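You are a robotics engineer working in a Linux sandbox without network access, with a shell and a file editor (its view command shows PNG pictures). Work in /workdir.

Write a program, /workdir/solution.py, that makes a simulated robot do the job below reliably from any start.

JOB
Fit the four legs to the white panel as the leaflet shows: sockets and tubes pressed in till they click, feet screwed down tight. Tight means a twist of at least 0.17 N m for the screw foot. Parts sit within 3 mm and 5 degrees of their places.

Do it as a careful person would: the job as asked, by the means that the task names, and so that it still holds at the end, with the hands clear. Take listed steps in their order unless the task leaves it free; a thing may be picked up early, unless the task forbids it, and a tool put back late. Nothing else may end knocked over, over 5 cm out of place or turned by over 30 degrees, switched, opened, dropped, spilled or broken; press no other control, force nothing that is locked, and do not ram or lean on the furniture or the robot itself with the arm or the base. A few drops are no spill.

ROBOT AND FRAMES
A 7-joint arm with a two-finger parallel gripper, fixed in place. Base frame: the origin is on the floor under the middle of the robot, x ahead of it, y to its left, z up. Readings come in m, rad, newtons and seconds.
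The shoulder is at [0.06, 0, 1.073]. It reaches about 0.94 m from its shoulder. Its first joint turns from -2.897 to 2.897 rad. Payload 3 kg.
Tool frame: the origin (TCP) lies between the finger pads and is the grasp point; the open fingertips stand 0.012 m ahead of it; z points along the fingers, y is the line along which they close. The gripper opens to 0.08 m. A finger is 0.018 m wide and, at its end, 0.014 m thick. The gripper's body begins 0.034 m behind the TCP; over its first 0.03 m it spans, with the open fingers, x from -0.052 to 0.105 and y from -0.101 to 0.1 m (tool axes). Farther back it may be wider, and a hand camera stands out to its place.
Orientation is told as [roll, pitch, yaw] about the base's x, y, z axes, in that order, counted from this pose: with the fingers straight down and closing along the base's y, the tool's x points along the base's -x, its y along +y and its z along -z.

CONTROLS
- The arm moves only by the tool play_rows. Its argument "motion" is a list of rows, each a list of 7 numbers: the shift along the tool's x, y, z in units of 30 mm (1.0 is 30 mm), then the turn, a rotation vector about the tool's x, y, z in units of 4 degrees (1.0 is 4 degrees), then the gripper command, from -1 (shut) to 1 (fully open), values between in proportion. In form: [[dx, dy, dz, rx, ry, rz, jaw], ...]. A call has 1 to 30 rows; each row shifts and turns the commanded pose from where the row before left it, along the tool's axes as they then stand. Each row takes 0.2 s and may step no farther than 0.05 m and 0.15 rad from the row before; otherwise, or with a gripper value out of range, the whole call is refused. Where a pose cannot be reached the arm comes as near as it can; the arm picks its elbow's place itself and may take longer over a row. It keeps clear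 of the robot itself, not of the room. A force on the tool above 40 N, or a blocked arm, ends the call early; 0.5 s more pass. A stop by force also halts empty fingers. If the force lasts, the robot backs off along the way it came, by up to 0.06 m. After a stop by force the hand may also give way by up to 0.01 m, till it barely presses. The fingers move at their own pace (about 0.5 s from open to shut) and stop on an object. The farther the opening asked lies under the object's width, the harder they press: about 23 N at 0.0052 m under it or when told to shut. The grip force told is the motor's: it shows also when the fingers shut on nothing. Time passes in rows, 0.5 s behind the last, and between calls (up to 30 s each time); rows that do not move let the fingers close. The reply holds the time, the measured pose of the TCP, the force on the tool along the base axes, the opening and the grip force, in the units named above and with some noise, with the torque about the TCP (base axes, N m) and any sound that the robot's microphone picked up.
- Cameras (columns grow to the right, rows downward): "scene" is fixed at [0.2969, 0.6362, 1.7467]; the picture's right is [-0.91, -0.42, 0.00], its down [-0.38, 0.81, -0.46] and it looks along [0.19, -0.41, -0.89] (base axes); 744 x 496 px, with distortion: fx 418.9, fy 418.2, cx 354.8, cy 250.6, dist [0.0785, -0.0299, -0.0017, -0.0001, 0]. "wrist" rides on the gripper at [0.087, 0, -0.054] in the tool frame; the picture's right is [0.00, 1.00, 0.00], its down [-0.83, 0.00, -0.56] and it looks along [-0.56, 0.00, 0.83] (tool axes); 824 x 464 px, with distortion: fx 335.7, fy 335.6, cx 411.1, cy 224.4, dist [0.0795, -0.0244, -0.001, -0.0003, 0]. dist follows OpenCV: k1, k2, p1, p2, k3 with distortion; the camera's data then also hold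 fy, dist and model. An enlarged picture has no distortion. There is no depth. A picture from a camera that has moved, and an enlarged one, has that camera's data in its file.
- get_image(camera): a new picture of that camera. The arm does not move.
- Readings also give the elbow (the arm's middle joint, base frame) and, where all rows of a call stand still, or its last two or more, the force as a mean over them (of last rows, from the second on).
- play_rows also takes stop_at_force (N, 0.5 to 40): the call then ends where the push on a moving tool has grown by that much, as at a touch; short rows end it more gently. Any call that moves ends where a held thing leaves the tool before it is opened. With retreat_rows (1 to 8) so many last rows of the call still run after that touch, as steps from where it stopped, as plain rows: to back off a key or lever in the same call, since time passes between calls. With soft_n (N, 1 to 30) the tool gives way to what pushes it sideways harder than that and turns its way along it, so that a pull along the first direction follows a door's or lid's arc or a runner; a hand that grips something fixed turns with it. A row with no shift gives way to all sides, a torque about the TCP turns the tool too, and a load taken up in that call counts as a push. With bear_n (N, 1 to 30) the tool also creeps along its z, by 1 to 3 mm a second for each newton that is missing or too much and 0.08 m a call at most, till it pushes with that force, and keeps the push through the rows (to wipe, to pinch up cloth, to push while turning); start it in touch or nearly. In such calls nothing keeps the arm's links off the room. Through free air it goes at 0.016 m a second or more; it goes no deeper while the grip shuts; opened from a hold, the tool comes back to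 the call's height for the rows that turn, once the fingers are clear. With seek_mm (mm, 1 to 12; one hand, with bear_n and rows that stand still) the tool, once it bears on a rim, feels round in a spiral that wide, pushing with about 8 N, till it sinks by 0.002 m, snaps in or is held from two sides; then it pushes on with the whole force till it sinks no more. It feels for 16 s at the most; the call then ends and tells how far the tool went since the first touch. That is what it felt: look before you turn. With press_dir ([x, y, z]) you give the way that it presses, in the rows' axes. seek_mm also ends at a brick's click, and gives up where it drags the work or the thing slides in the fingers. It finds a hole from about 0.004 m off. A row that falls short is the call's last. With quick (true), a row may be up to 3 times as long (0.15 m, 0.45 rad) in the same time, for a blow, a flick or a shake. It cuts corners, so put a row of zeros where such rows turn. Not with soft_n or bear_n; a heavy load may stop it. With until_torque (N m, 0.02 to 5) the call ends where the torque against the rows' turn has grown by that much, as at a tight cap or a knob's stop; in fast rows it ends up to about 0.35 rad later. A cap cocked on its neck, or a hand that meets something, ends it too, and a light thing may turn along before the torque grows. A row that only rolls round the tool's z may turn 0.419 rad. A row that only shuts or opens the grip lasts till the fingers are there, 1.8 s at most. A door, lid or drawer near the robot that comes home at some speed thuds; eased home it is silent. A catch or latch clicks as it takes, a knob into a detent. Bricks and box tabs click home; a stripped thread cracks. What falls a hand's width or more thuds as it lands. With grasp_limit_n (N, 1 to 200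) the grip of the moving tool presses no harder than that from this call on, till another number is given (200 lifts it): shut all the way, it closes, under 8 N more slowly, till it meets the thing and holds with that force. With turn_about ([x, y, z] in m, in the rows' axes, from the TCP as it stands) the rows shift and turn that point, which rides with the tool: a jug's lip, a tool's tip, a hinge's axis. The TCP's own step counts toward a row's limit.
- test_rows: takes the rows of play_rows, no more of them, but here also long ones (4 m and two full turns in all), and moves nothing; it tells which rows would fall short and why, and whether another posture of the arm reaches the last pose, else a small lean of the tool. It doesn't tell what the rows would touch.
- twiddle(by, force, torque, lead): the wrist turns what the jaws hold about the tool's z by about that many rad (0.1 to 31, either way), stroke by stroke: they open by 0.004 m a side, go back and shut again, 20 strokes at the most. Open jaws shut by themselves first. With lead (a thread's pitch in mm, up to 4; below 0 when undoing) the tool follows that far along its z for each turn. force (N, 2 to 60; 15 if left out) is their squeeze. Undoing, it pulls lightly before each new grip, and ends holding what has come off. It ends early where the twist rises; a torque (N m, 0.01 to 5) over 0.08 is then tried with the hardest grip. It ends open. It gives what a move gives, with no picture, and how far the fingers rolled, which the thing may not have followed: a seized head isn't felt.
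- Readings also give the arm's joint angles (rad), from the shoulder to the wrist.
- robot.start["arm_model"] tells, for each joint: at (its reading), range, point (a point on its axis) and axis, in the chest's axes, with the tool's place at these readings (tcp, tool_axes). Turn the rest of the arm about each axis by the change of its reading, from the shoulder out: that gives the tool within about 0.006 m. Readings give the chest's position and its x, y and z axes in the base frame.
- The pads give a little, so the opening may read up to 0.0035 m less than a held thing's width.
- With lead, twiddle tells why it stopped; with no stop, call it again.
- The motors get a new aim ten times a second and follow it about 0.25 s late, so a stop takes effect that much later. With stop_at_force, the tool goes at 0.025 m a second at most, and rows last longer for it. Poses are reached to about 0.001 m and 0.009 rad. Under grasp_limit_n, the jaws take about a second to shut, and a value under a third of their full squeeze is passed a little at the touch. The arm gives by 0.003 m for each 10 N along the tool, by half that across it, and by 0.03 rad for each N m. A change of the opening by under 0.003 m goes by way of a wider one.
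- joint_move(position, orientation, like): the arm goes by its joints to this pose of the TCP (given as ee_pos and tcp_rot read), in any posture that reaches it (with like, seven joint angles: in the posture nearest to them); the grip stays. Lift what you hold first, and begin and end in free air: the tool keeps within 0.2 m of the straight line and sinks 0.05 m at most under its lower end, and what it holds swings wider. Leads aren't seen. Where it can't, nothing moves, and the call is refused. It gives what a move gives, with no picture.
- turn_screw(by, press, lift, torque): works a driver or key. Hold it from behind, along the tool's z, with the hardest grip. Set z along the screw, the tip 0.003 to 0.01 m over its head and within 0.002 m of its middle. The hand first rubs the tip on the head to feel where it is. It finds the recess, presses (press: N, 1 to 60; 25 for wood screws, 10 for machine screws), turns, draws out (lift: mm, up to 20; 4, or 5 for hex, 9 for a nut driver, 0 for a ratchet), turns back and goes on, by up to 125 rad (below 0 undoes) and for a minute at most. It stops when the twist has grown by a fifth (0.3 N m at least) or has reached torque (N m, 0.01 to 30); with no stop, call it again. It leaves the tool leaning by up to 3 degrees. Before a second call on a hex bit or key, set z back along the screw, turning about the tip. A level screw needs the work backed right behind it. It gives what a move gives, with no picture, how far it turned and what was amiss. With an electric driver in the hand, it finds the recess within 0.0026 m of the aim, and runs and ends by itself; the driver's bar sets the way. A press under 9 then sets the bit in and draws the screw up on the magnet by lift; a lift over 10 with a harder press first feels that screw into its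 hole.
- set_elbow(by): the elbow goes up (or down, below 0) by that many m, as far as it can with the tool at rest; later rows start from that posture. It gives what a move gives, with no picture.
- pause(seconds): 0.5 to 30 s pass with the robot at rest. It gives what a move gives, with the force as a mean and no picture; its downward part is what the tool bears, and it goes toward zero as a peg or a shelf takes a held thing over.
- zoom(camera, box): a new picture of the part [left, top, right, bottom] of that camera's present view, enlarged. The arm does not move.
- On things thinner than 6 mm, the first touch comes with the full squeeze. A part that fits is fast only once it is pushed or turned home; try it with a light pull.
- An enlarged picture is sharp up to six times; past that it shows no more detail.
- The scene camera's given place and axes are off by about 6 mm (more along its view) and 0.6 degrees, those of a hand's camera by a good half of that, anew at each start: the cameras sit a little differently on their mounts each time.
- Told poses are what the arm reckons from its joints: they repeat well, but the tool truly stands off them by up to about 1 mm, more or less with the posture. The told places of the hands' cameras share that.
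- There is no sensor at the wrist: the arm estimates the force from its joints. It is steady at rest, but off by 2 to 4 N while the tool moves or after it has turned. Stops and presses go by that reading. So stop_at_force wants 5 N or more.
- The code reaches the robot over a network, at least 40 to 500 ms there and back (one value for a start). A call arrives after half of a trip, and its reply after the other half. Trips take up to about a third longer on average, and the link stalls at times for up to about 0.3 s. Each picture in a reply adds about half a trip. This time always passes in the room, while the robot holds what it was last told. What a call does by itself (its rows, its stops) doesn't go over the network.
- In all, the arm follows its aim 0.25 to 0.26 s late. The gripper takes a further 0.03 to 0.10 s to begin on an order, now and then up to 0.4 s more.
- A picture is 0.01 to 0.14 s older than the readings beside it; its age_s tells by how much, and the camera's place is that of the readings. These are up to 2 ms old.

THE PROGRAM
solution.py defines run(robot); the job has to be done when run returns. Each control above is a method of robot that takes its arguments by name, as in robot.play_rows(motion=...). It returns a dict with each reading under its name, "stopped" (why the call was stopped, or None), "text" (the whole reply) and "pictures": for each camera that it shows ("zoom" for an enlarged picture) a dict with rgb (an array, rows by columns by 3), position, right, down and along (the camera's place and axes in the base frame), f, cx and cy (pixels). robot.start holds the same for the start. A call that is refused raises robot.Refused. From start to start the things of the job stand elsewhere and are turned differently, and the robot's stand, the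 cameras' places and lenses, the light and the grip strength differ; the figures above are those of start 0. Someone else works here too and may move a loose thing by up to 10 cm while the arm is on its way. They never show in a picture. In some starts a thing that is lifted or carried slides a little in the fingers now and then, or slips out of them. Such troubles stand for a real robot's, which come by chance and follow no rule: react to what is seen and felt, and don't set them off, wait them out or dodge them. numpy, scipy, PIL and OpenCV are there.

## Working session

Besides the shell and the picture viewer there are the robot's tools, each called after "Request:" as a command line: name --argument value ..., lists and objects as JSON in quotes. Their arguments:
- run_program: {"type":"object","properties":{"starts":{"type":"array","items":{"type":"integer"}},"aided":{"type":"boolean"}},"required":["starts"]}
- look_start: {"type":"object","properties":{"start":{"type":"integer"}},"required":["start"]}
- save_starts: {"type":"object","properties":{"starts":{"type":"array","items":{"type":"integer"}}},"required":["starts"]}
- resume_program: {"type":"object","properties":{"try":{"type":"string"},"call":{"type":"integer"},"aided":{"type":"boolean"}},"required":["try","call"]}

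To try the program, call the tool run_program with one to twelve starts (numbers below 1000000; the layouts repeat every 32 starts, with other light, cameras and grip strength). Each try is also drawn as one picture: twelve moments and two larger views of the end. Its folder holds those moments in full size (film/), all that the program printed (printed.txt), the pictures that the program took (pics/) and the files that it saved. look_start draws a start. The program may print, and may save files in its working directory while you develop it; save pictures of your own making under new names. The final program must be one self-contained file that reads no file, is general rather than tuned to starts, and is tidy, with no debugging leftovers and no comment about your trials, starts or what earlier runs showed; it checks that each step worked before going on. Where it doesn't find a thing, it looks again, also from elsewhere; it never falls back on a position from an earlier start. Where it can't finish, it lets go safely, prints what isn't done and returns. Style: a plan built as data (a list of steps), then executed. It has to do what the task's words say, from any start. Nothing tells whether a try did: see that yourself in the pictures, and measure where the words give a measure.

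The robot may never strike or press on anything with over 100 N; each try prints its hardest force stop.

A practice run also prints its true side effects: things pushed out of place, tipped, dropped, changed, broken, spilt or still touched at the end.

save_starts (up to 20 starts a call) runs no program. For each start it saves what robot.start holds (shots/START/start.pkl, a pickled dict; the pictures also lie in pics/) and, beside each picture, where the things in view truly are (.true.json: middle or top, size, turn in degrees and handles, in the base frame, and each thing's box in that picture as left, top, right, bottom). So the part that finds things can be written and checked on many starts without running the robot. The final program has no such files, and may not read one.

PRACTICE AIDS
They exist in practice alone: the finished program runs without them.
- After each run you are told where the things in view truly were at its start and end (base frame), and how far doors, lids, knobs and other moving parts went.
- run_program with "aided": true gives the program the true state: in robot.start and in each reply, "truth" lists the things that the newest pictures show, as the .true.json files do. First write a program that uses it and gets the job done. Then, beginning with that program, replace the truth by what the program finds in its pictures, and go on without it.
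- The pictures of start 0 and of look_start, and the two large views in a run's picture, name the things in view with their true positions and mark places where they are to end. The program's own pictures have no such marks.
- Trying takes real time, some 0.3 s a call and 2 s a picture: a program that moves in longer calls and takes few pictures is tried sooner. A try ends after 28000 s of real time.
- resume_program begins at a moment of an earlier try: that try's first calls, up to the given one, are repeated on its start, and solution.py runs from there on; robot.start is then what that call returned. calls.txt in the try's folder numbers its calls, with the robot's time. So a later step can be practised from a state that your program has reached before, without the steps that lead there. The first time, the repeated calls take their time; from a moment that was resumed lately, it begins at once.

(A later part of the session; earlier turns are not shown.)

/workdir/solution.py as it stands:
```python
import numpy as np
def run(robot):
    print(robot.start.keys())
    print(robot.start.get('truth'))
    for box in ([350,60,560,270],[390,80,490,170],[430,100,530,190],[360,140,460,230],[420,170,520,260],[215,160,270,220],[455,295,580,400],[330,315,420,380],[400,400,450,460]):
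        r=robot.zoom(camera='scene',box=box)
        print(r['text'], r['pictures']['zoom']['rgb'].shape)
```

Request:
run_program --starts '[1]' --aided true

```text
start 1: the program ran to its end; ended at 3 s after 9 calls; force stops 0; side effects: none; picture: runs/004_start1/film.png
truly, at the start (base frame, m): leg socket middle [0.498, 0.498, 0.758], turned -14.0 degrees; leg tube middle [0.65, -0.367, 0.784], turned 4.0 degrees; screw foot middle [0.633, -0.475, 0.756], turned 21.0 degrees; leg socket middle [0.716, 0.484, 0.758], turned 97.0 degrees; leg tube middle [0.728, -0.341, 0.784], turned -26.0 degrees; screw foot middle [0.531, -0.194, 0.756], turned 174.0 degrees; leg socket middle [0.697, 0.349, 0.758], turned 83.0 degrees; leg tube middle [0.815, -0.154, 0.784], turned -96.0 degrees; screw foot middle [0.454, -0.366, 0.756], turned -66.0 degrees; leg socket middle [0.475, 0.362, 0.758], turned 152.0 degrees; leg tube middle [0.641, -0.26, 0.784], turned -145.0 degrees; screw foot middle [0.44, -0.189, 0.756], turned -14.0 degrees
truly, at the end (base frame, m): leg socket middle [0.498, 0.498, 0.758], turned -14.0 degrees; leg tube middle [0.65, -0.367, 0.784], turned 4.0 degrees; screw foot middle [0.633, -0.475, 0.756], turned 21.0 degrees; leg socket middle [0.716, 0.484, 0.758], turned 97.0 degrees; leg tube middle [0.728, -0.341, 0.784], turned -26.0 degrees; screw foot middle [0.531, -0.194, 0.756], turned 174.0 degrees; leg socket middle [0.697, 0.349, 0.758], turned 83.0 degrees; leg tube middle [0.815, -0.154, 0.784], turned -96.0 degrees; screw foot middle [0.454, -0.366, 0.756], turned -66.0 degrees; leg socket middle [0.475, 0.362, 0.758], turned 152.0 degrees; leg tube middle [0.641, -0.26, 0.784], turned -145.0 degrees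; screw foot middle [0.44, -0.189, 0.756], turned -14.0 degrees
dict_keys(['stopped', 'text', 't', 'ee_pos', 'tcp_rot', 'wrist_force', 'moment', 'width', 'grip_force', 'joint angles', 'elbow', 'chest position', 'chest axes', 'truth', 'pictures', 'arm_model'])
[{'name': 'leg socket', 'centre': [0.498, 0.498, 0.758], 'size': [0.054, 0.054, 0.036], 'yaw': -14.0, 'tilt': 0, 'foot_top_z': [0.74, 0.776]}, {'name': 'leg tube', 'centre': [0.65, -0.367, 0.784], 'size': [0.041, 0.041, 0.088], 'yaw': 4.0, 'tilt': 0, 'foot_top_z': [0.74, 0.828]}, {'name': 'screw foot', 'centre': [0.633, -0.475, 0.756], 'size': [0.049, 0.049, 0.032], 'yaw': 21.0, 'tilt': 0, 'foot_top_z': [0.74, 0.772]}, {'name': 'leg socket', 'centre': [0.716, 0.484, 0.758], 'size': [0.054, 0.054, 0.036], 'yaw': 97.0, 'tilt': 0, 'foot_top_z': [0.74, 0.776]}, {'name': 'leg tube', 'centre': [0.728, -0.341, 0.784], 'size': [0.041, 0.041, 0.088], 'yaw': -26.0, 'tilt': 0, 'foot_top_z': [0.74, 0.828]}, {'name': 'screw foot', 'centre': [0.531, -0.194, 0.756], 'size': [0.049, 0.049, 0.032], 'yaw': 174.0, 'tilt': 0, 'foot_top_z': [0.74, 0.772]}, {'name': 'leg socket', 'centre': [0.697, 0.349, 0.758], 'size': [0.054, 0.054, 0.036], 'yaw': 83.0, 'tilt': 0, 'foot_top_z': [0.74, 0.776]}, {'name': 'leg tube', 'centre': [0.815, -0.154, 0.784], 'size': [0.041, 0.041, 0.088], 'yaw': -96.0, 'tilt': 0, 'foot_top_z': [0.74, 0.828]}, {'name': 'screw foot', 'centre': [0.454, -0.366, 0.756], 'size': [0.049, 0.049, 0.032], 'yaw': -66.0, 'tilt': 0, 'foot_top_z': [0.74, 0.772]}, {'name': 'leg socket', 'centre': [0.475, 0.362, 0.758], 'size': [0.054, 0.054, 0.036], 'yaw': 152.0, 'tilt': 0, 'foot_top_z': [0.74, 0.776]}, {'name': 'leg tube', 'centre': [0.641, -0.26, 0.784], 'size': [0.041, 0.041, 0.088], 'yaw': -145.0, 'tilt': 0, 'foot_top_z': [0.74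, 0.828]}, {'name': 'screw foot', 'centre': [0.44, -0.189, 0.756], 'size': [0.049, 0.049, 0.032], 'yaw': -14.0, 'tilt': 0, 'foot_top_z': [0.74, 0.772]}]
2.40 times; it has an f, cx and cy of its own (500, 744, 3)
5.60 times; it has an f, cx and cy of its own (500, 744, 3)
5.59 times; it has an f, cx and cy of its own (500, 744, 3)
5.57 times; it has an f, cx and cy of its own (500, 744, 3)
5.57 times; it has an f, cx and cy of its own (500, 744, 3)
8.36 times; it has an f, cx and cy of its own (500, 744, 3)
4.78 times; it has an f, cx and cy of its own (500, 744, 3)
7.72 times; it has an f, cx and cy of its own (500, 744, 3)
8.46 times; it has an f, cx and cy of its own (500, 744, 3)
```

```bash
cd /workdir; ls runs/004_start1 runs/004_start1/pics; cat runs/004_start1/calls.txt; cat > tmp/mont.py <<'E'
import sys, cv2, numpy as np
# usage: mont.py out cols scale files...
out,cols,sc=sys.argv[1],int(sys.argv[2]),float(sys.argv[3])
ims=[cv2.imread(f) for f in sys.argv[4:]]
ims=[cv2.resize(i,None,fx=sc,fy=sc,interpolation=cv2.INTER_AREA if sc<1 else cv2.INTER_CUBIC) for i in ims]
h=max(i.shape[0] for i in ims); w=max(i.shape[1] for i in ims)
rows=(len(ims)+cols-1)//cols
m=np.zeros((h*rows,w*cols,3),np.uint8)
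for k,i in enumerate(ims):
    m[k//cols*h:k//cols*h+i.shape[0],k%cols*w:k%cols*w+i.shape[1]]=i
cv2.imwrite(out,m)
E
f=(runs/004_start1/pics/*zoom*.png); python3 tmp/mont.py tmp/a.png 2 1 ${f[@]:1:4};python3 tmp/mont.py tmp/b.png 2 1 ${f[@]:5:4}
```

```text
runs/004_start1:
calls.txt
film
film.png
pics
printed.txt
solution.py

runs/004_start1/pics:
000_scene.json
000_scene.png
000_wrist.json
000_wrist.png
001_zoom.json
001_zoom.png
002_zoom.json
002_zoom.png
003_zoom.json
003_zoom.png
004_zoom.json
004_zoom.png
005_zoom.json
005_zoom.png
006_zoom.json
006_zoom.png
007_zoom.json
007_zoom.png
008_zoom.json
008_zoom.png
009_zoom.json
009_zoom.png
1 0.1 s zoom
2 0.5 s zoom
3 0.8 s zoom
4 1.2 s zoom
5 1.5 s zoom
6 1.9 s zoom
7 2.2 s zoom
8 2.5 s zoom
9 2.9 s zoom
```

View /workdir/tmp/a.png

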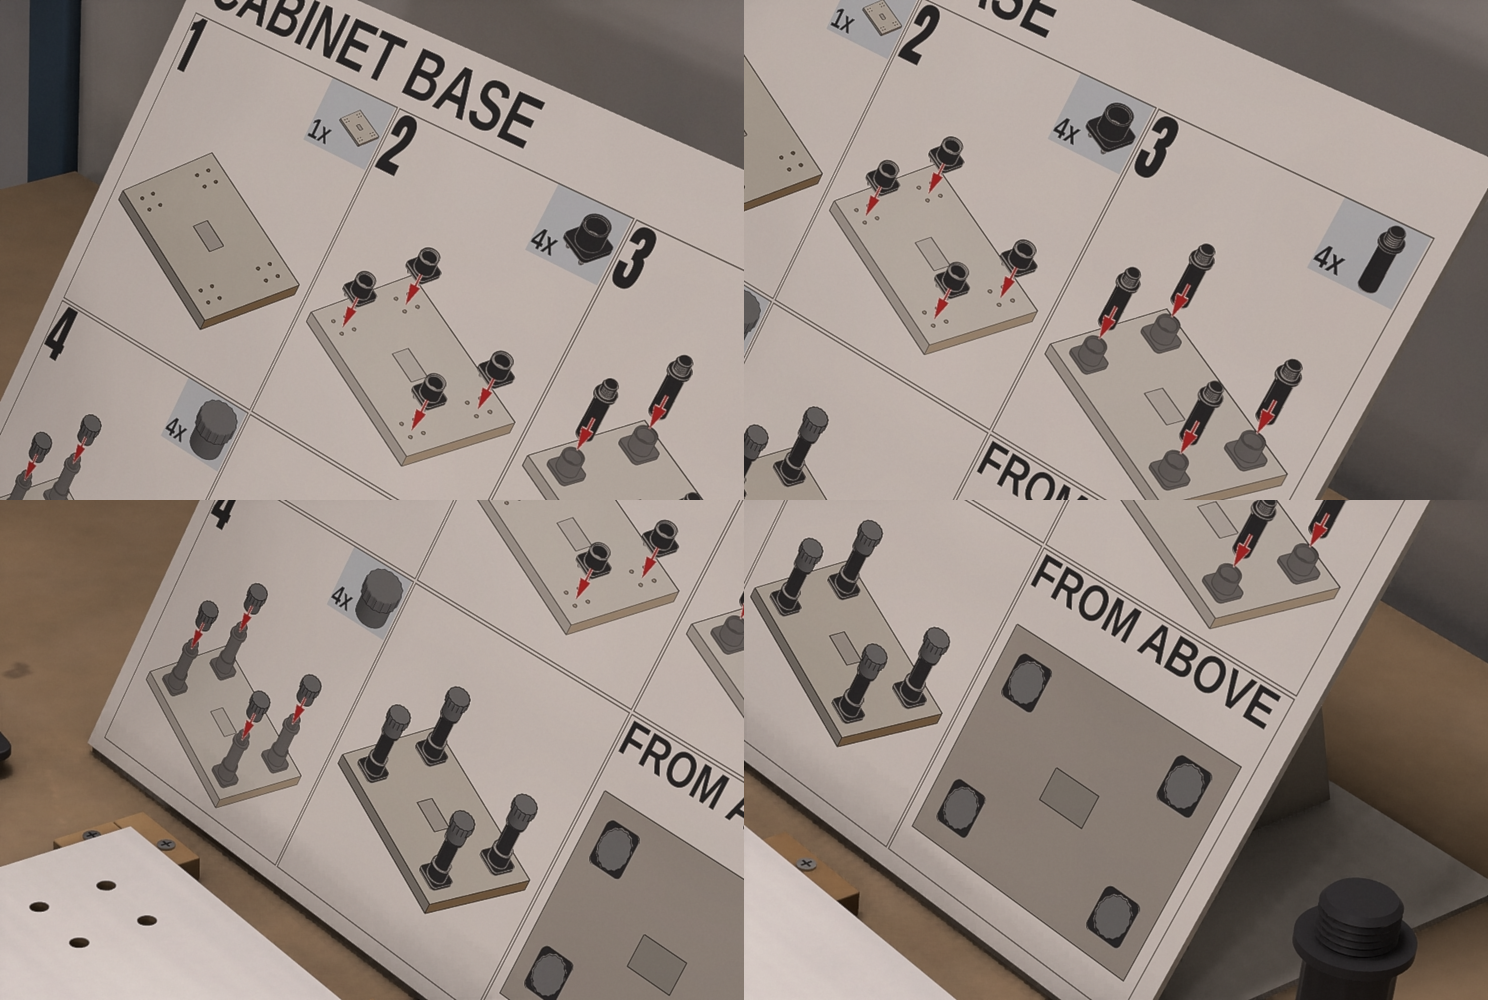

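View /workdir/tmp/b.png

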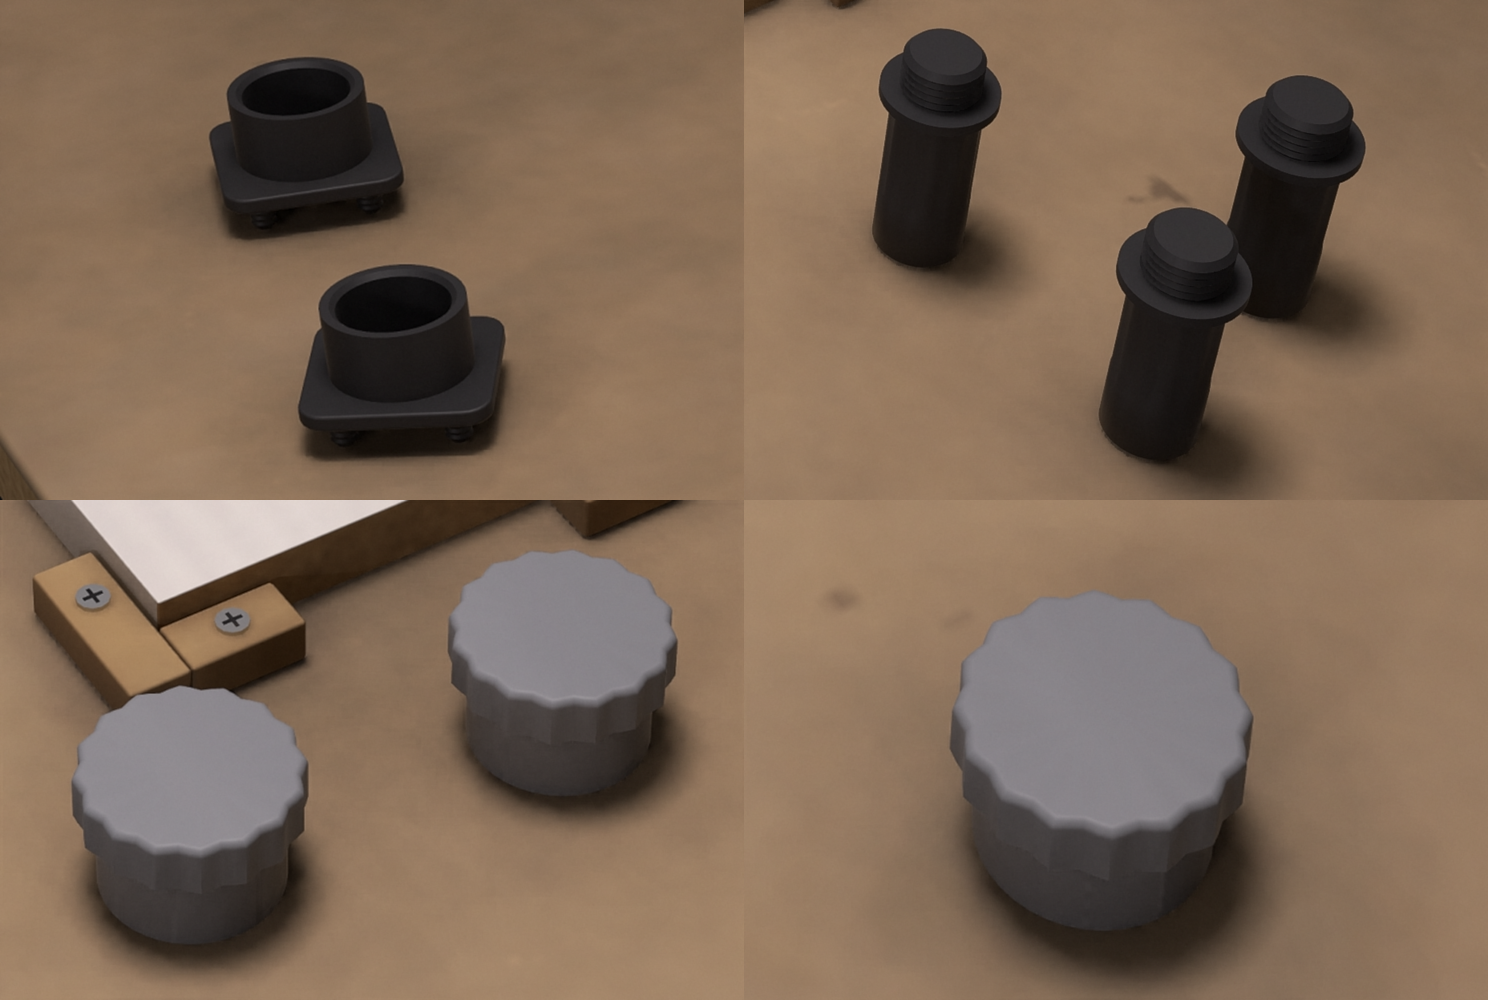

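```bash
cd /workdir; mkdir -p dev; cat > dev/base0.py <<'E'
import numpy as np, cv2, pickle, time
from scipy.spatial.transform import Rotation as Rot
R0=np.diag([-1.,1,-1])
def rot_of(r): return Rot.from_euler('xyz',r['tcp_rot']).as_matrix()@R0
def down(yaw,tilt=0.): return Rot.from_euler('z',yaw).as_matrix()@Rot.from_euler('y',-tilt).as_matrix()@R0
def rpy(R): return Rot.from_matrix(R@R0).as_euler('xyz')
def short(r):
    return ' | '.join(l for l in r['text'].split('\n') if not l.startswith(('elbow','chest','joint angles')))
class Arm:
    def __init__(s,robot):
        s.robot=robot; s.last=robot.start; s.jaw=1.0 if robot.start.get('grip_force',0)<3 else -1.0
    @property
    def p(s): return np.array(s.last['ee_pos'])
    @property
    def R(s): return rot_of(s.last)
    def do(s,name,tag='',**kw):
        t=time.time()
        r=getattr(s.robot,name)(**kw)
        if 'ee_pos' in r: s.last=r
        print(name,tag,short(r),list(r.get('pictures',{})))
        return r
    def rows(s,p,R,step=0.045,turn=0.14):
        p0,Ra=s.p,s.R
        rv=Rot.from_matrix(Ra.T@R).as_rotvec(); d=np.array(p)-p0
        n=int(max(1,np.ceil(np.linalg.norm(d)/step),np.ceil(np.linalg.norm(rv)/turn)))
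        out=[]
        for i in range(n):
            Ri=Ra@Rot.from_rotvec(rv*i/n).as_matrix()
            out.append([*(Ri.T@d/n/0.03),*(rv/n/np.radians(4)),s.jaw])
        return [[float(x) for x in r] for r in out]
    def move(s,p,R=None,step=0.045,tag='',**kw):
        R=s.R if R is None else R
        while True:
            rows=s.rows(p,R,step)
            r=s.do('play_rows',tag+' ->%s %s'%(np.round(p,4),np.round(rpy(R),3)),motion=rows[:30],**kw)
            if len(rows)<=30 or r['stopped']: return r
    def grip(s,w,n=1,**kw):
        s.jaw=float(np.clip(w/0.04-1,-1,1))
        return s.do('play_rows','grip',motion=[[0,0,0,0,0,0,s.jaw]]*n,**kw)
def project(c,P):
    P=np.asarray(P,float)-c['position']
    z=P@c['along']; x=P@c['right']/z; y=P@c['down']/z
    if c.get('dist') is not None:
        k1,k2,p1,p2,k3=c['dist']; r2=x*x+y*y; g=1+r2*(k1+r2*(k2+r2*k3))
        x,y=x*g+2*p1*x*y+p2*(r2+2*x*x),y*g+p1*(r2+2*y*y)+2*p2*x*y
    return np.stack([c['cx']+c['f']*x,c['cy']+c.get('fy',c['f'])*y],-1)
def zoom_at(robot,c,P,size,cam='wrist'):
    u=project(c,P); h=size/2*c['f']/((np.array(P)-c['position'])@c['along']); w=h*824/464
    r=robot.zoom(camera=cam,box=[int(max(0,u[0]-w)),int(max(0,u[1]-h)),int(min(823,u[0]+w)),int(min(463,u[1]+h))]); print(r['text'],list(r))
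    return r['pictures']['zoom']
E
cat dev/base0.py - > solution.py <<'E'
def run(robot):
    a=Arm(robot)
    T=robot.start['truth']
    def pic():
        r=robot.get_image(camera='wrist'); print(r['text'],list(r)); 
        print([t for t in r['truth'] if t['name'] not in ('leg socket','leg tube','screw foot')])
        return r['pictures']['wrist']
    a.move([0.45,0.1,1.05],down(0)); pic()
    a.move([0.55,0.1,1.0],down(0,-0.4)); pic()
    a.move([0.5,0.1,0.93],down(0)); pic()
    a.move([0.55,0.05,0.93],down(1.2)); pic()
    a.move([0.55,0.15,0.93],down(-1.2)); pic()
    a.do('play_rows',motion=[[0,0,0,0,0,0,1]]);a.do('play_rows',motion=[[0,0,0,0,0,0,1]]); a.do('pause',seconds=0.5)
    for P,z in (([0.475,0.362,0.758],0.83),([0.641,-0.26,0.784],0.87),([0.454,-0.366,0.756],0.86)):
        a.move([P[0],P[1],0.93],down(0))
        for yaw in (0,1.0,-1.0):
            a.move([P[0],P[1],z],down(yaw)); c=pic(); zoom_at(robot,c,P,0.1)
        a.move([P[0],P[1],0.93],down(0))
    print(robot.test_rows(motion=a.rows([0.9,-0.2,0.9],down(0)))['text'])
    a.do('joint_move',position=[0.5,0.3,0.95],orientation=[0,0,2.5])
E
cat > tmp/far.py <<'E'
import json, numpy as np
for i in range(32):
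    t=json.load(open(f'shots/{i}/pics/000_scene.true.json'))['things']
    print(i,[(x['name'][-4:],round(float(np.hypot(x['centre'][0]-0.06,x['centre'][1])),3)) for x in t if x['name'] in('leg socket','leg tube','screw foot') and np.hypot(x['centre'][0]-0.06,x['centre'][1])>0.76])
E
python3 tmp/far.py
```

```text
0 []
1 [('cket', 0.815), ('tube', 0.771)]
2 [('cket', 0.791)]
3 [('tube', 0.813), ('tube', 0.806), ('foot', 0.79)]
4 []
5 [('tube', 0.826), ('tube', 0.791), ('tube', 0.858), ('cket', 0.774), ('tube', 0.879)]
6 []
7 [('tube', 0.768)]
8 [('tube', 0.791)]
9 [('tube', 0.848), ('cket', 0.849), ('tube', 0.777)]
10 [('cket', 0.808), ('cket', 0.809), ('tube', 0.786)]
11 [('foot', 0.838), ('tube', 0.809)]
12 [('tube', 0.762)]
13 [('foot', 0.843)]
14 []
15 [('cket', 0.772)]
16 [('cket', 0.805), ('foot', 0.853), ('tube', 0.887)]
17 [('cket', 0.784)]
18 [('tube', 0.776), ('tube', 0.775)]
19 [('cket', 0.775)]
20 [('cket', 0.76), ('tube', 0.846), ('cket', 0.84)]
21 [('cket', 0.778), ('cket', 0.809)]
22 [('foot', 0.819)]
23 [('cket', 0.847), ('tube', 0.816)]
24 [('cket', 0.77), ('tube', 0.833), ('foot', 0.807)]
25 [('cket', 0.79), ('foot', 0.785)]
26 []
27 [('tube', 0.893), ('tube', 0.821), ('tube', 0.778)]
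28 [('cket', 0.766), ('cket', 0.816)]
29 [('tube', 0.808)]
30 [('tube', 0.805), ('foot', 0.775)]
31 []
```

Request:
run_program --starts '[1]' --aided true

```text
start 1: the program ran to its end; ended at 65 s after 48 calls; force stops 0; side effects: none; picture: runs/005_start1/film.png
truly, at the start (base frame, m): leg socket middle [0.498, 0.498, 0.758], turned -14.0 degrees; leg tube middle [0.65, -0.367, 0.784], turned 4.0 degrees; screw foot middle [0.633, -0.475, 0.756], turned 21.0 degrees; leg socket middle [0.716, 0.484, 0.758], turned 97.0 degrees; leg tube middle [0.728, -0.341, 0.784], turned -26.0 degrees; screw foot middle [0.531, -0.194, 0.756], turned 174.0 degrees; leg socket middle [0.697, 0.349, 0.758], turned 83.0 degrees; leg tube middle [0.815, -0.154, 0.784], turned -96.0 degrees; screw foot middle [0.454, -0.366, 0.756], turned -66.0 degrees; leg socket middle [0.475, 0.362, 0.758], turned 152.0 degrees; leg tube middle [0.641, -0.26, 0.784], turned -145.0 degrees; screw foot middle [0.44, -0.189, 0.756], turned -14.0 degrees
truly, at the end (base frame, m): leg socket middle [0.498, 0.498, 0.758], turned -14.0 degrees; leg tube middle [0.65, -0.367, 0.784], turned 4.0 degrees; screw foot middle [0.633, -0.475, 0.756], turned 21.0 degrees; leg socket middle [0.716, 0.484, 0.758], turned 97.0 degrees; leg tube middle [0.728, -0.341, 0.784], turned -26.0 degrees; screw foot middle [0.531, -0.194, 0.756], turned 174.0 degrees; leg socket middle [0.697, 0.349, 0.758], turned 83.0 degrees; leg tube middle [0.815, -0.154, 0.784], turned -96.0 degrees; screw foot middle [0.454, -0.366, 0.756], turned -66.0 degrees; leg socket middle [0.475, 0.362, 0.758], turned 152.0 degrees; leg tube middle [0.641, -0.26, 0.784], turned -145.0 degrees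; screw foot middle [0.44, -0.189, 0.756], turned -14.0 degrees; bottom panel middle [0.596, 0.05, 0.749], turned -90.0 degrees; leaflet middle [0.861, 0.115, 0.873], turned -88.0 degrees
.003, 0.007] | wrist_force: [0.2, 0.4, -1.5] | moment: [-0.14, 0.23, -0.17] | width: 0.0801 | grip_force: 0.0 | joints allow a turn about the tool's z of: [3.142, -3.142] []
play_rows  ->[ 0.454 -0.366  0.93 ] [0. 0. 0.] t: 50.0 | ee_pos: [0.4532, -0.3651, 0.9299] | tcp_rot: [0.0, -0.009, -0.002] | wrist_force: [0.2, -0.1, 0.3] | moment: [0.0, 0.19, -0.14] | width: 0.0801 | grip_force: 0.0 | joints allow a turn about the tool's z of: [3.491, -2.793] []
play_rows  ->[ 0.454 -0.366  0.86 ] [0. 0. 0.] t: 51.3 | ee_pos: [0.4536, -0.3666, 0.8591] | tcp_rot: [-0.004, 0.007, -0.001] | wrist_force: [0.4, 0.1, -0.4] | moment: [-0.13, 0.2, -0.01] | width: 0.0801 | grip_force: 0.0 | joints allow a turn about the tool's z of: [3.491, -2.793] []
taken ['stopped', 'text', 'taken', 'truth', 'pictures']
[]
2.45 times; it has an f, cx and cy of its own ['stopped', 'text', '2.45 times; it has an f, cx and cy of its own', 'truth', 'pictures']
play_rows  ->[ 0.454 -0.366  0.86 ] [0. 0. 1.] t: 54.4 | ee_pos: [0.4549, -0.3655, 0.8603] | tcp_rot: [0.003, 0.0, 1.005] | wrist_force: [0.7, -1.7, 1.2] | moment: [0.18, -0.02, -0.04] | width: 0.0801 | grip_force: 0.0 | joints allow a turn about the tool's z of: [4.538, -1.92] []
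taken ['stopped', 'text', 'taken', 'truth', 'pictures']
[]
2.45 times; it has an f, cx and cy of its own ['stopped', 'text', '2.45 times; it has an f, cx and cy of its own', 'truth', 'pictures']
play_rows  ->[ 0.454 -0.366  0.86 ] [ 0.  0. -1.] t: 58.8 | ee_pos: [0.4537, -0.3663, 0.8606] | tcp_rot: [0.0, -0.002, -1.005] | wrist_force: [0.1, 2.1, -1.6] | moment: [-0.2, 0.39, -0.16] | width: 0.0801 | grip_force: 0.1 | joints allow a turn about the tool's z of: [2.443, -3.84] []
taken ['stopped', 'text', 'taken', 'truth', 'pictures']
[]
2.47 times; it has an f, cx and cy of its own ['stopped', 'text', '2.47 times; it has an f, cx and cy of its own', 'truth', 'pictures']
play_rows  ->[ 0.454 -0.366  0.93 ] [0. 0. 0.] t: 61.7 | ee_pos: [0.4541, -0.3661, 0.93] | tcp_rot: [0.002, 0.0, 0.0] | wrist_force: [1.1, -0.4, -1.0] | moment: [-0.04, 0.25, -0.09] | width: 0.0801 | grip_force: 0.0 | joints allow a turn about the tool's z of: [3.491, -2.793] []
would fall short: row 10, 11 (row 10: the arm is stretched; short by 0.026 m and 0.0 rad; no clear posture reaches the last pose from here)
joint_move  t: 64.5 | ee_pos: [0.4994, 0.301, 0.9503] | tcp_rot: [0.0, 0.001, 2.499] | wrist_force: [0.7, -3.0, 2.7] | moment: [0.06, -0.24, 0.02] | width: 0.0801 | grip_force: 0.1 []
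```

```bash
cd /workdir; grep -v "^\[\|^taken\|times" runs/005_start1/printed.txt | cut -c1-175 | head -16; cat runs/005_start1/calls.txt | head -12; ls runs/005_start1/pics/*.png; f=(runs/005_start1/pics/*wrist*.png); python3 tmp/mont.py tmp/a.png 2 0.9 ${f[@]:1:6} ${f[9]} ${f[12]};f=(runs/005_start1/pics/*zoom*.png); python3 tmp/mont.py tmp/b.png 2 0.9 ${f[@]:0:2} ${f[@]:3:4}; cat runs/005_start1/pics/007*.json
```

```text
play_rows  ->[0.45 0.1  1.05] [0. 0. 0.] t: 2.6 | ee_pos: [0.4494, 0.0992, 1.0504] | tcp_rot: [0.002, 0.0, 0.0] | wrist_force: [1.4, 0.1, -0.6] | moment: [-0.02, 0.35, -0.11] 
play_rows  ->[0.55 0.1  1.  ] [0.  0.4 0. ] t: 4.3 | ee_pos: [0.5513, 0.1007, 0.9999] | tcp_rot: [0.003, 0.401, -0.002] | wrist_force: [-0.2, 0.6, 0.5] | moment: [-0.07, 0.19,
play_rows  ->[0.5  0.1  0.93] [0. 0. 0.] t: 6.2 | ee_pos: [0.4993, 0.0995, 0.9303] | tcp_rot: [-0.003, -0.002, 0.0] | wrist_force: [-0.2, 0.0, -0.2] | moment: [-0.11, 0.09, -0
play_rows  ->[0.55 0.05 0.93] [0.  0.  1.2] t: 9.0 | ee_pos: [0.5499, 0.0494, 0.9294] | tcp_rot: [0.0, 0.0, 1.204] | wrist_force: [-0.6, -2.0, 0.8] | moment: [0.01, -0.18, 0.0
play_rows  ->[0.55 0.15 0.93] [ 0.   0.  -1.2] t: 13.8 | ee_pos: [0.5503, 0.1508, 0.9289] | tcp_rot: [-0.002, -0.003, -1.206] | wrist_force: [0.0, 1.6, -2.3] | moment: [-0.12,
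play_rows  t: 15.0 | ee_pos: [0.5502, 0.1507, 0.9289] | tcp_rot: [-0.002, -0.003, -1.201] | wrist_force: [0.6, 2.0, -2.2] | mean force: [0.51, 2.04, -2.28] | moment: [-0.15, 0
play_rows  t: 15.9 | ee_pos: [0.5502, 0.1507, 0.9288] | tcp_rot: [-0.002, -0.003, -1.201] | wrist_force: [0.5, 1.9, -1.9] | mean force: [0.58, 2.02, -2.03] | moment: [-0.16, 0
pause  t: 17.2 | ee_pos: [0.5502, 0.1507, 0.9288] | tcp_rot: [-0.002, -0.003, -1.201] | wrist_force: [0.5, 2.0, -2.0] | mean force: [0.54, 2.02, -1.96] | moment: [-0.16, 0.38,
play_rows  ->[0.475 0.362 0.93 ] [0. 0. 0.] t: 19.7 | ee_pos: [0.4745, 0.3619, 0.9303] | tcp_rot: [-0.004, -0.002, 0.002] | wrist_force: [0.4, -0.2, -0.8] | moment: [-0.03, 0.
play_rows  ->[0.475 0.362 0.83 ] [0. 0. 0.] t: 21.0 | ee_pos: [0.4757, 0.3625, 0.831] | tcp_rot: [0.003, -0.002, -0.002] | wrist_force: [-0.6, 0.6, 1.0] | moment: [-0.02, 0.23
play_rows  ->[0.475 0.362 0.83 ] [0. 0. 1.] t: 24.0 | ee_pos: [0.4743, 0.3619, 0.8296] | tcp_rot: [0.004, -0.003, 1.005] | wrist_force: [1.0, -1.7, 1.3] | moment: [0.1, 0.08, 
play_rows  ->[0.475 0.362 0.83 ] [ 0.  0. -1.] t: 28.3 | ee_pos: [0.4745, 0.362, 0.8299] | tcp_rot: [-0.007, 0.0, -1.007] | wrist_force: [0.4, 2.3, -0.9] | moment: [-0.17, 0.4
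play_rows  ->[0.475 0.362 0.93 ] [0. 0. 0.] t: 31.4 | ee_pos: [0.4743, 0.3618, 0.9293] | tcp_rot: [0.003, -0.007, 0.005] | wrist_force: [0.1, -0.1, -0.5] | moment: [-0.11, 0.2
play_rows  ->[ 0.641 -0.26   0.93 ] [0. 0. 0.] t: 35.9 | ee_pos: [0.641, -0.2591, 0.9307] | tcp_rot: [0.002, 0.002, 0.0] | wrist_force: [-0.3, -0.6, -0.8] | moment: [-0.02, 0.
play_rows  ->[ 0.641 -0.26   0.87 ] [0. 0. 0.] t: 37.1 | ee_pos: [0.64, -0.2612, 0.8709] | tcp_rot: [0.0, 0.0, -0.002] | wrist_force: [-0.1, -0.8, 0.6] | moment: [0.03, 0.05, 
play_rows  ->[ 0.641 -0.26   0.87 ] [0. 0. 1.] t: 40.9 | ee_pos: [0.6409, -0.2603, 0.8687] | tcp_rot: [-0.002, 0.005, 1.0] | wrist_force: [1.2, -1.0, 1.7] | moment: [-0.05, -0
1 2.6 s play_rows
2 2.8 s get_image
3 4.3 s play_rows
4 4.5 s get_image
5 6.2 s play_rows
6 6.4 s get_image
7 9.0 s play_rows
8 9.2 s get_image
9 13.8 s play_rows
10 14.0 s get_image
11 15.0 s play_rows
12 15.9 s play_rows
runs/005_start1/pics/000_scene.png
runs/005_start1/pics/000_wrist.png
runs/005_start1/pics/002_wrist.png
runs/005_start1/pics/004_wrist.png
runs/005_start1/pics/007_wrist.png
runs/005_start1/pics/009_wrist.png
runs/005_start1/pics/012_wrist.png
runs/005_start1/pics/019_wrist.png
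runs/005_start1/pics/020_zoom.png
runs/005_start1/pics/022_wrist.png
runs/005_start1/pics/023_zoom.png
runs/005_start1/pics/026_wrist.png
runs/005_start1/pics/027_zoom.png
runs/005_start1/pics/032_wrist.png
runs/005_start1/pics/033_zoom.png
runs/005_start1/pics/035_wrist.png
runs/005_start1/pics/037_zoom.png
runs/005_start1/pics/039_wrist.png
runs/005_start1/pics/040_zoom.png
runs/005_start1/pics/045_wrist.png
runs/005_start1/pics/046_zoom.png
runs/005_start1/pics/049_wrist.png
runs/005_start1/pics/050_zoom.png
runs/005_start1/pics/052_wrist.png
runs/005_start1/pics/053_zoom.png
{"position": [0.4129, 0.0992, 0.9829], "right": [0.0002, 1.0, -0.0049], "down": [0.828, 0.0025, 0.5607], "along": [0.5607, -0.0042, -0.828], "f": 335.7, "cx": 411.1, "cy": 224.4, "fy": 335.6, "dist": [0.0795, -0.0244, -0.001, -0.0003, 0], "model": "radial", "age_s": 0.035}
```

View /workdir/tmp/a.png

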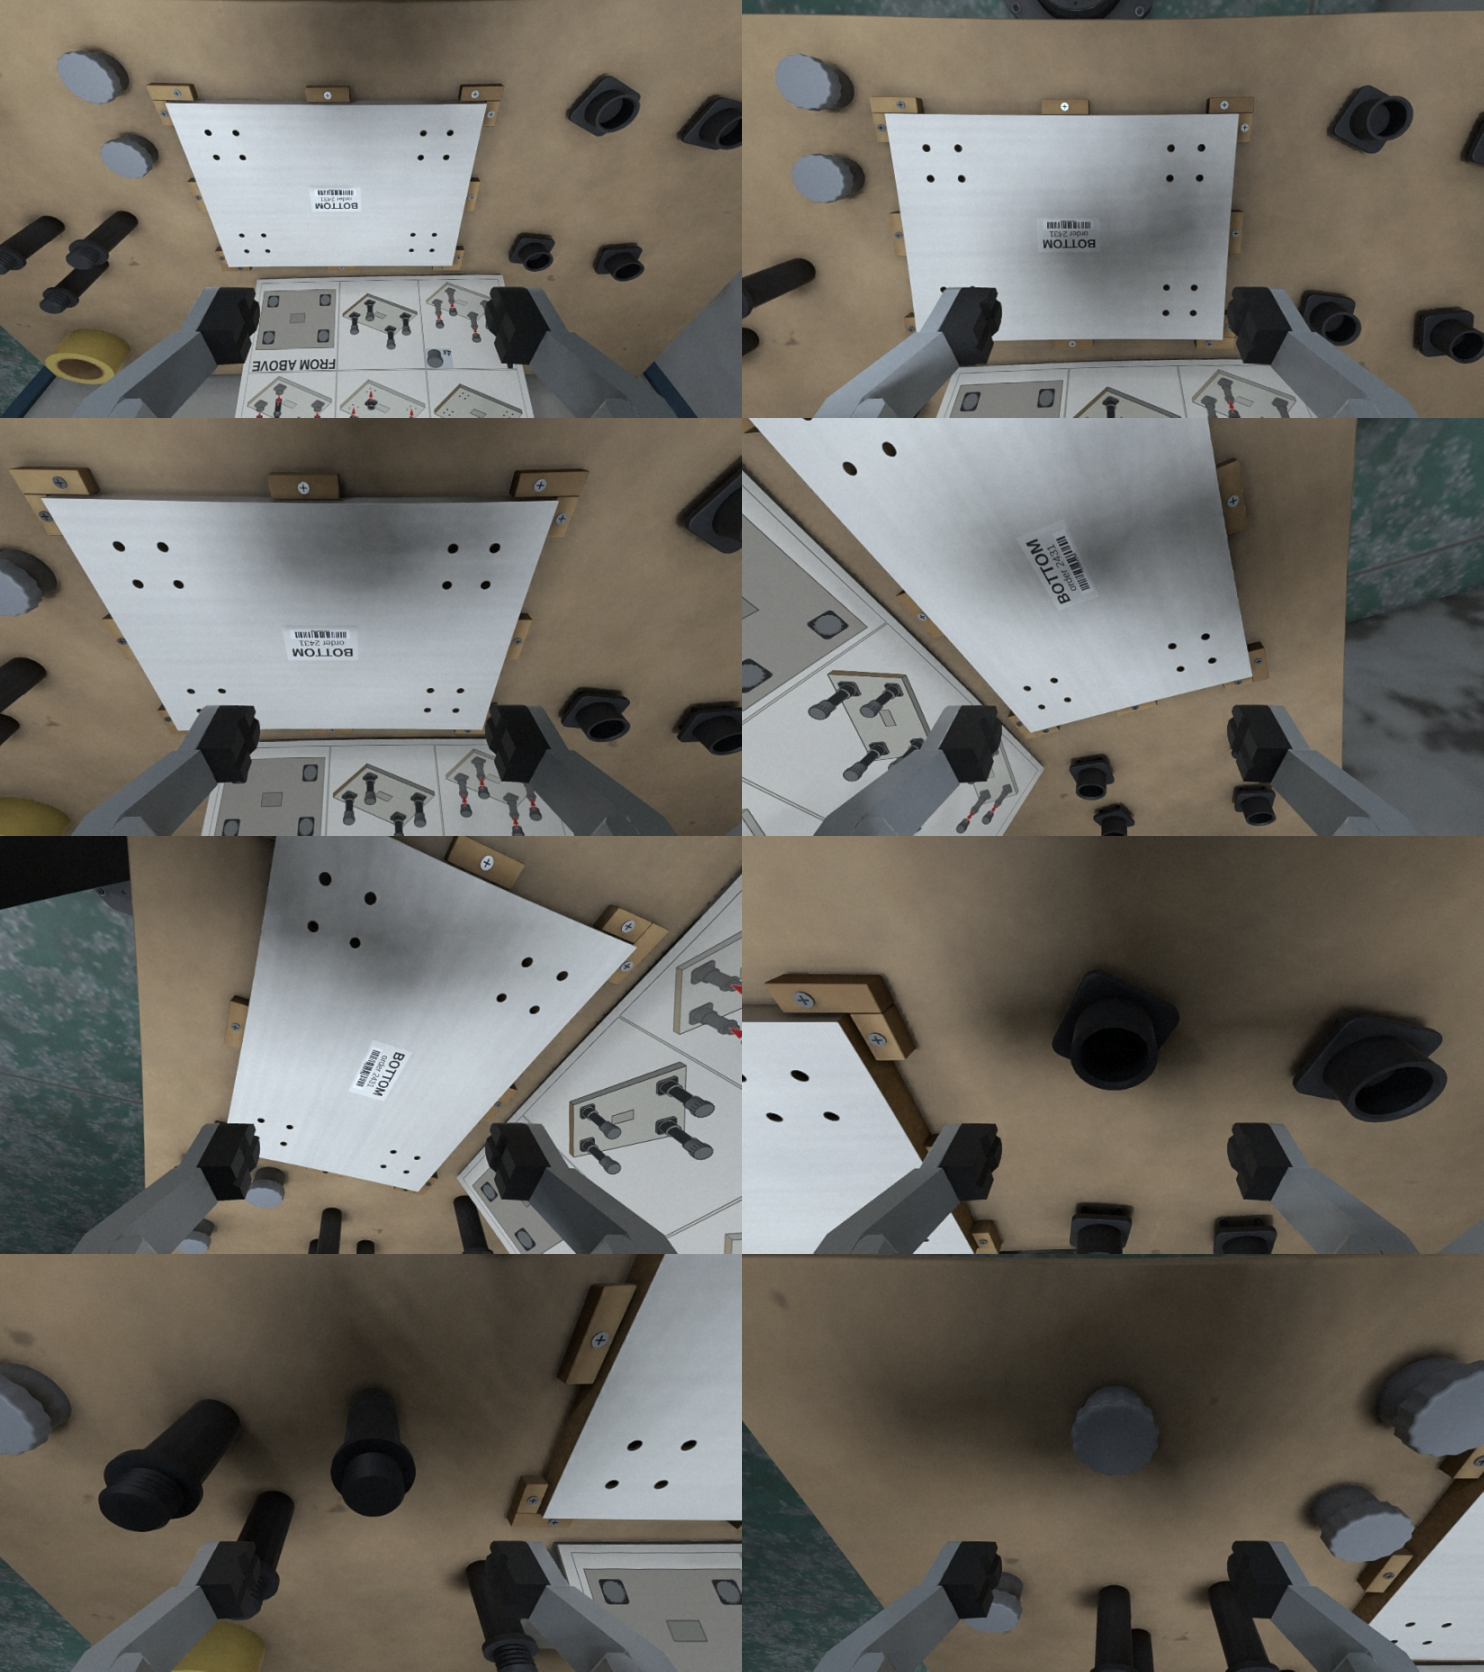

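View /workdir/tmp/b.png

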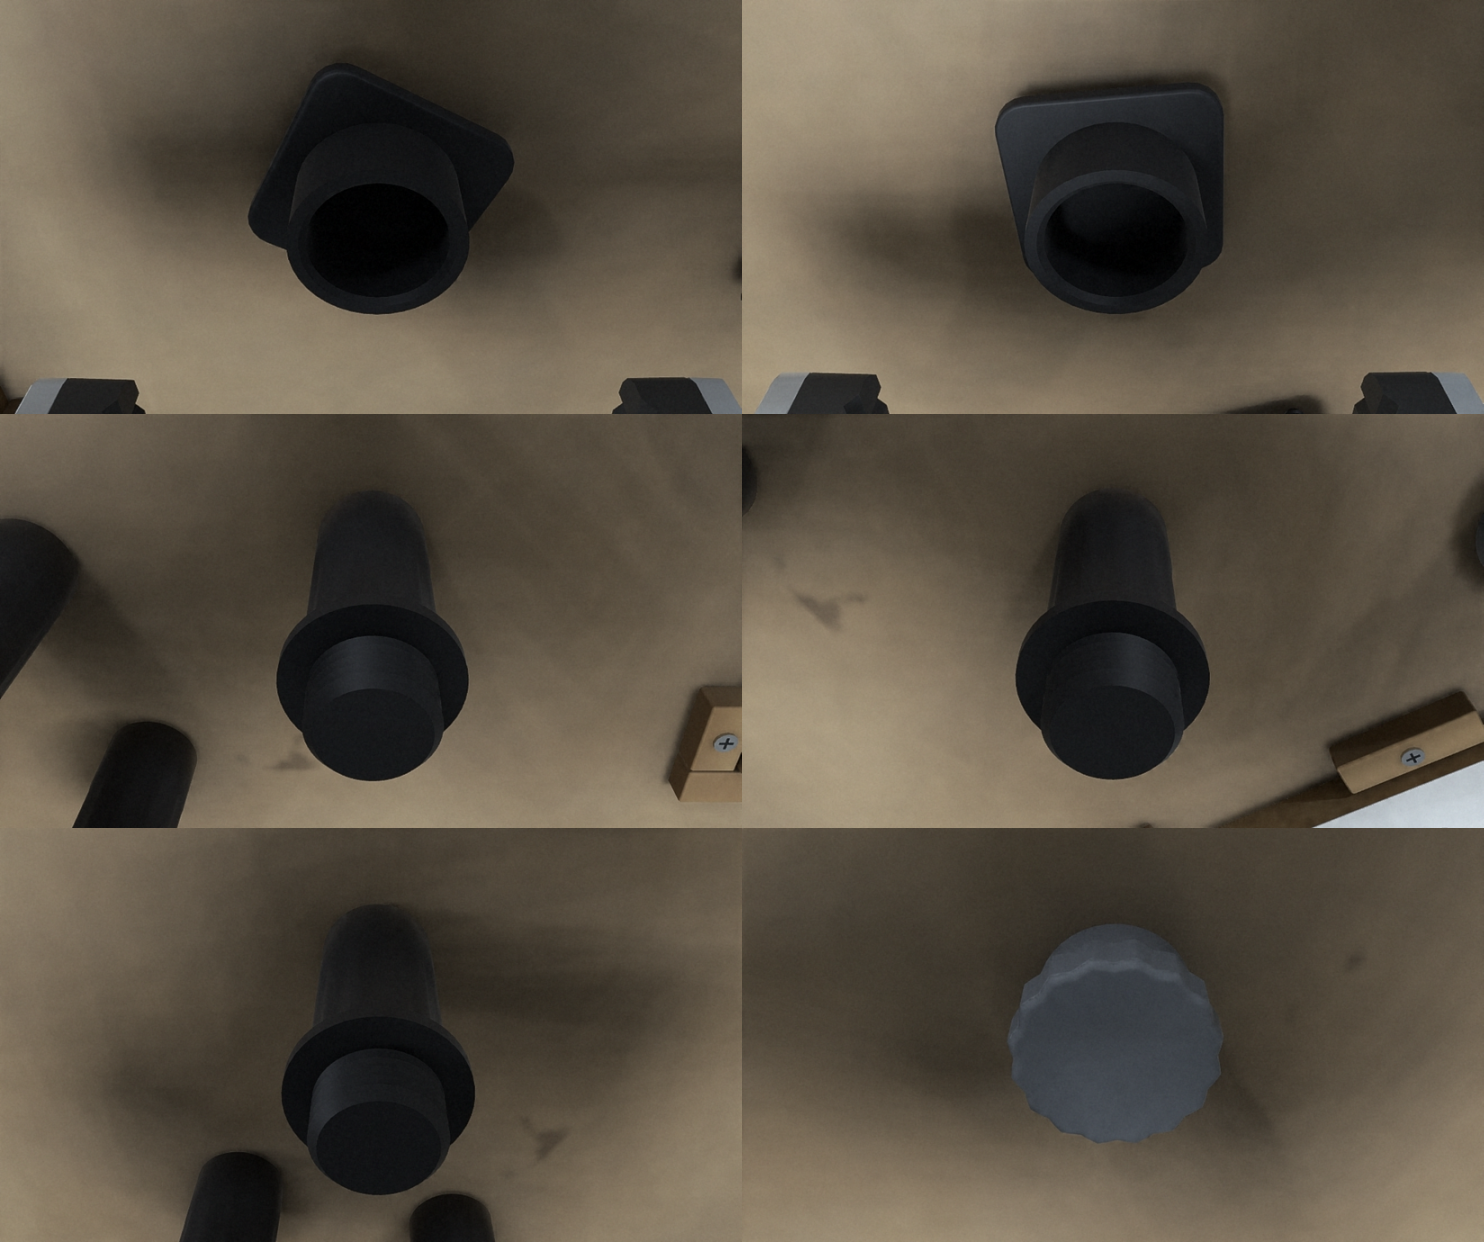

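```bash
cd /workdir; cat > dev/off.py <<'E'
import json, glob, numpy as np, cv2, sys
sys.path.insert(0,'/workdir/dev')
from base0 import *
def load(f):
    c=json.load(open(f.replace('.png','.json')))
    for k in ('position','right','down','along'): c[k]=np.array(c[k])
    c['rgb']=cv2.imread(f)[...,::-1].copy(); return c
def rays(c,uv):
    uv=np.asarray(uv,float).reshape(-1,1,2)
    K=np.array([[c['f'],0,c['cx']],[0,c.get('fy',c['f']),c['cy']],[0,0,1]])
    d=np.array(c['dist'],float) if c.get('dist') is not None else np.zeros(5)
    n=cv2.undistortPointsIter(uv,K,d,None,None,(3,30,1e-9)).reshape(-1,2)
    return n[:,:1]*c['right']+n[:,1:]*c['down']+c['along']
def onplane(c,uv,z):
    d=rays(c,uv); return c['position']+d*((z-c['position'][2])/d[:,2])[:,None]
def corr(c,x):
    c=dict(c); A=np.stack([c['right'],c['down'],c['along']],1)
    c['position']=c['position']+A@x[:3]; A=A@Rot.from_rotvec(x[3:6]).as_matrix()
    c['right'],c['down'],c['along']=A.T
    if len(x)>6:
        c['f']=c['f']*(1+x[6]); c['fy']=c.get('fy',c['f']/(1+x[6]))*(1+x[6])
    return c
def spots(c):
    g=c['rgb'].astype(np.float32).mean(2)
    bg=cv2.morphologyEx(cv2.GaussianBlur(g,(0,0),1),cv2.MORPH_CLOSE,np.ones((25,25),np.uint8))
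    d=1-g/np.maximum(bg,1)
    n,l,st,ce=cv2.connectedComponentsWithStats((d>0.5).astype(np.uint8))
    out=[]
    for i in range(1,n):
        x,y,w,h,a=st[i]
        if a<5 or a>400 or x<3 or y<3 or x+w>g.shape[1]-3 or y+h>g.shape[0]-3: continue
        W=np.clip(d[y-2:y+h+2,x-2:x+w+2]-0.15,0,0.5); yy,xx=np.mgrid[y-2:y+h+2,x-2:x+w+2]
        out.append([(W*xx).sum()/W.sum(),(W*yy).sum()/W.sum(),a])
    return np.array(out)
E
cat > tmp/cal.py <<'E'
import sys; sys.path.insert(0,'dev')
from off import *
from scipy.optimize import least_squares
np.set_printoptions(precision=4,suppress=True,linewidth=150)
C=[load(f) for f in sorted(glob.glob('runs/005_start1/pics/*wrist.png'))]
s=spots(C[1]); P=onplane(C[1],s[:,:2],0.758)-[0.596,0.05,0]
H=np.array([p for p in P if 0.05<abs(p[0])<0.12 and 0.09<abs(p[1])<0.17]); print(H)
H=H+[0.596,0.05,0]
obs=[]
for k,c in enumerate(C):
    s=spots(c); u=project(c,H)
    for j in range(len(H)):
        d=np.linalg.norm(onplane(c,s[:,:2],0.758)-H[j],axis=1)
        if d.min()<0.008: obs.append((k,j,*s[d.argmin()]))
obs=np.array(obs); print(len(obs))
def res(x,m):
    r=[]
    for k,c in enumerate(C[:m]):
        o=obs[obs[:,0]==k]; Hh=np.c_[x[7:-1].reshape(-1,2),np.full(len(H),x[-1])]
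        r.append((project(corr(c,x[:7]),Hh[o[:,1].astype(int)])-o[:,2:4]).ravel())
    return r
for m in (6,15):
  x=least_squares(lambda x:np.concatenate(res(x,m)),np.r_[np.zeros(7),H[:,:2].ravel(),0.758],loss='soft_l1',f_scale=0.3,x_scale=0.001).x
  print(x[:7],x[-1]); print((x[7:-1].reshape(-1,2)-[0.596,0.05]).T); print([(len(r)//2,round(float(np.sqrt(np.mean(r**2))),2)) for r in res(x,m) if len(r)])
np.save('tmp/cal1.npy',x[:7])
E
python3 tmp/cal.py
```

```text
[[-0.0978 -0.1409  0.758 ]
 [-0.0978 -0.1093  0.758 ]
 [-0.0983  0.1116  0.758 ]
 [-0.0984  0.1431  0.758 ]
 [-0.0662 -0.1406  0.758 ]
 [-0.0664 -0.1092  0.758 ]
 [-0.0668  0.1116  0.758 ]
 [-0.0668  0.1431  0.758 ]
 [ 0.0589  0.1117  0.758 ]
 [ 0.0588  0.1433  0.758 ]
 [ 0.0592 -0.1401  0.758 ]
 [ 0.0593 -0.1086  0.758 ]
 [ 0.0906 -0.14    0.758 ]
 [ 0.0904 -0.1085  0.758 ]
 [ 0.09    0.1117  0.758 ]
 [ 0.0898  0.1432  0.758 ]]
77
[-0.0005  0.0013 -0.0049 -0.0054 -0.0011  0.0003  0.0005] 0.7581648580849489
[[-0.0953 -0.0954 -0.0958 -0.0959 -0.0633 -0.0634 -0.0637 -0.0638  0.0645  0.0644  0.0648  0.0647  0.0967  0.0967  0.0965  0.0965]
 [-0.1446 -0.1125  0.1119  0.144  -0.1445 -0.1125  0.112   0.1441  0.1122  0.1443 -0.1445 -0.1123 -0.1449 -0.1122  0.1122  0.1443]]
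[(6, 0.11), (16, 0.21), (14, 0.37), (15, 0.24), (10, 0.09), (16, 0.28)]
[-0.0005  0.0013 -0.0049 -0.0054 -0.0011  0.0003  0.0005] 0.7581648580849489
[[-0.0953 -0.0954 -0.0958 -0.0959 -0.0633 -0.0634 -0.0637 -0.0638  0.0645  0.0644  0.0648  0.0647  0.0967  0.0967  0.0965  0.0965]
 [-0.1446 -0.1125  0.1119  0.144  -0.1445 -0.1125  0.112   0.1441  0.1122  0.1443 -0.1445 -0.1123 -0.1449 -0.1122  0.1122  0.1443]]
[(6, 0.11), (16, 0.21), (14, 0.37), (15, 0.24), (10, 0.09), (16, 0.28)]
```

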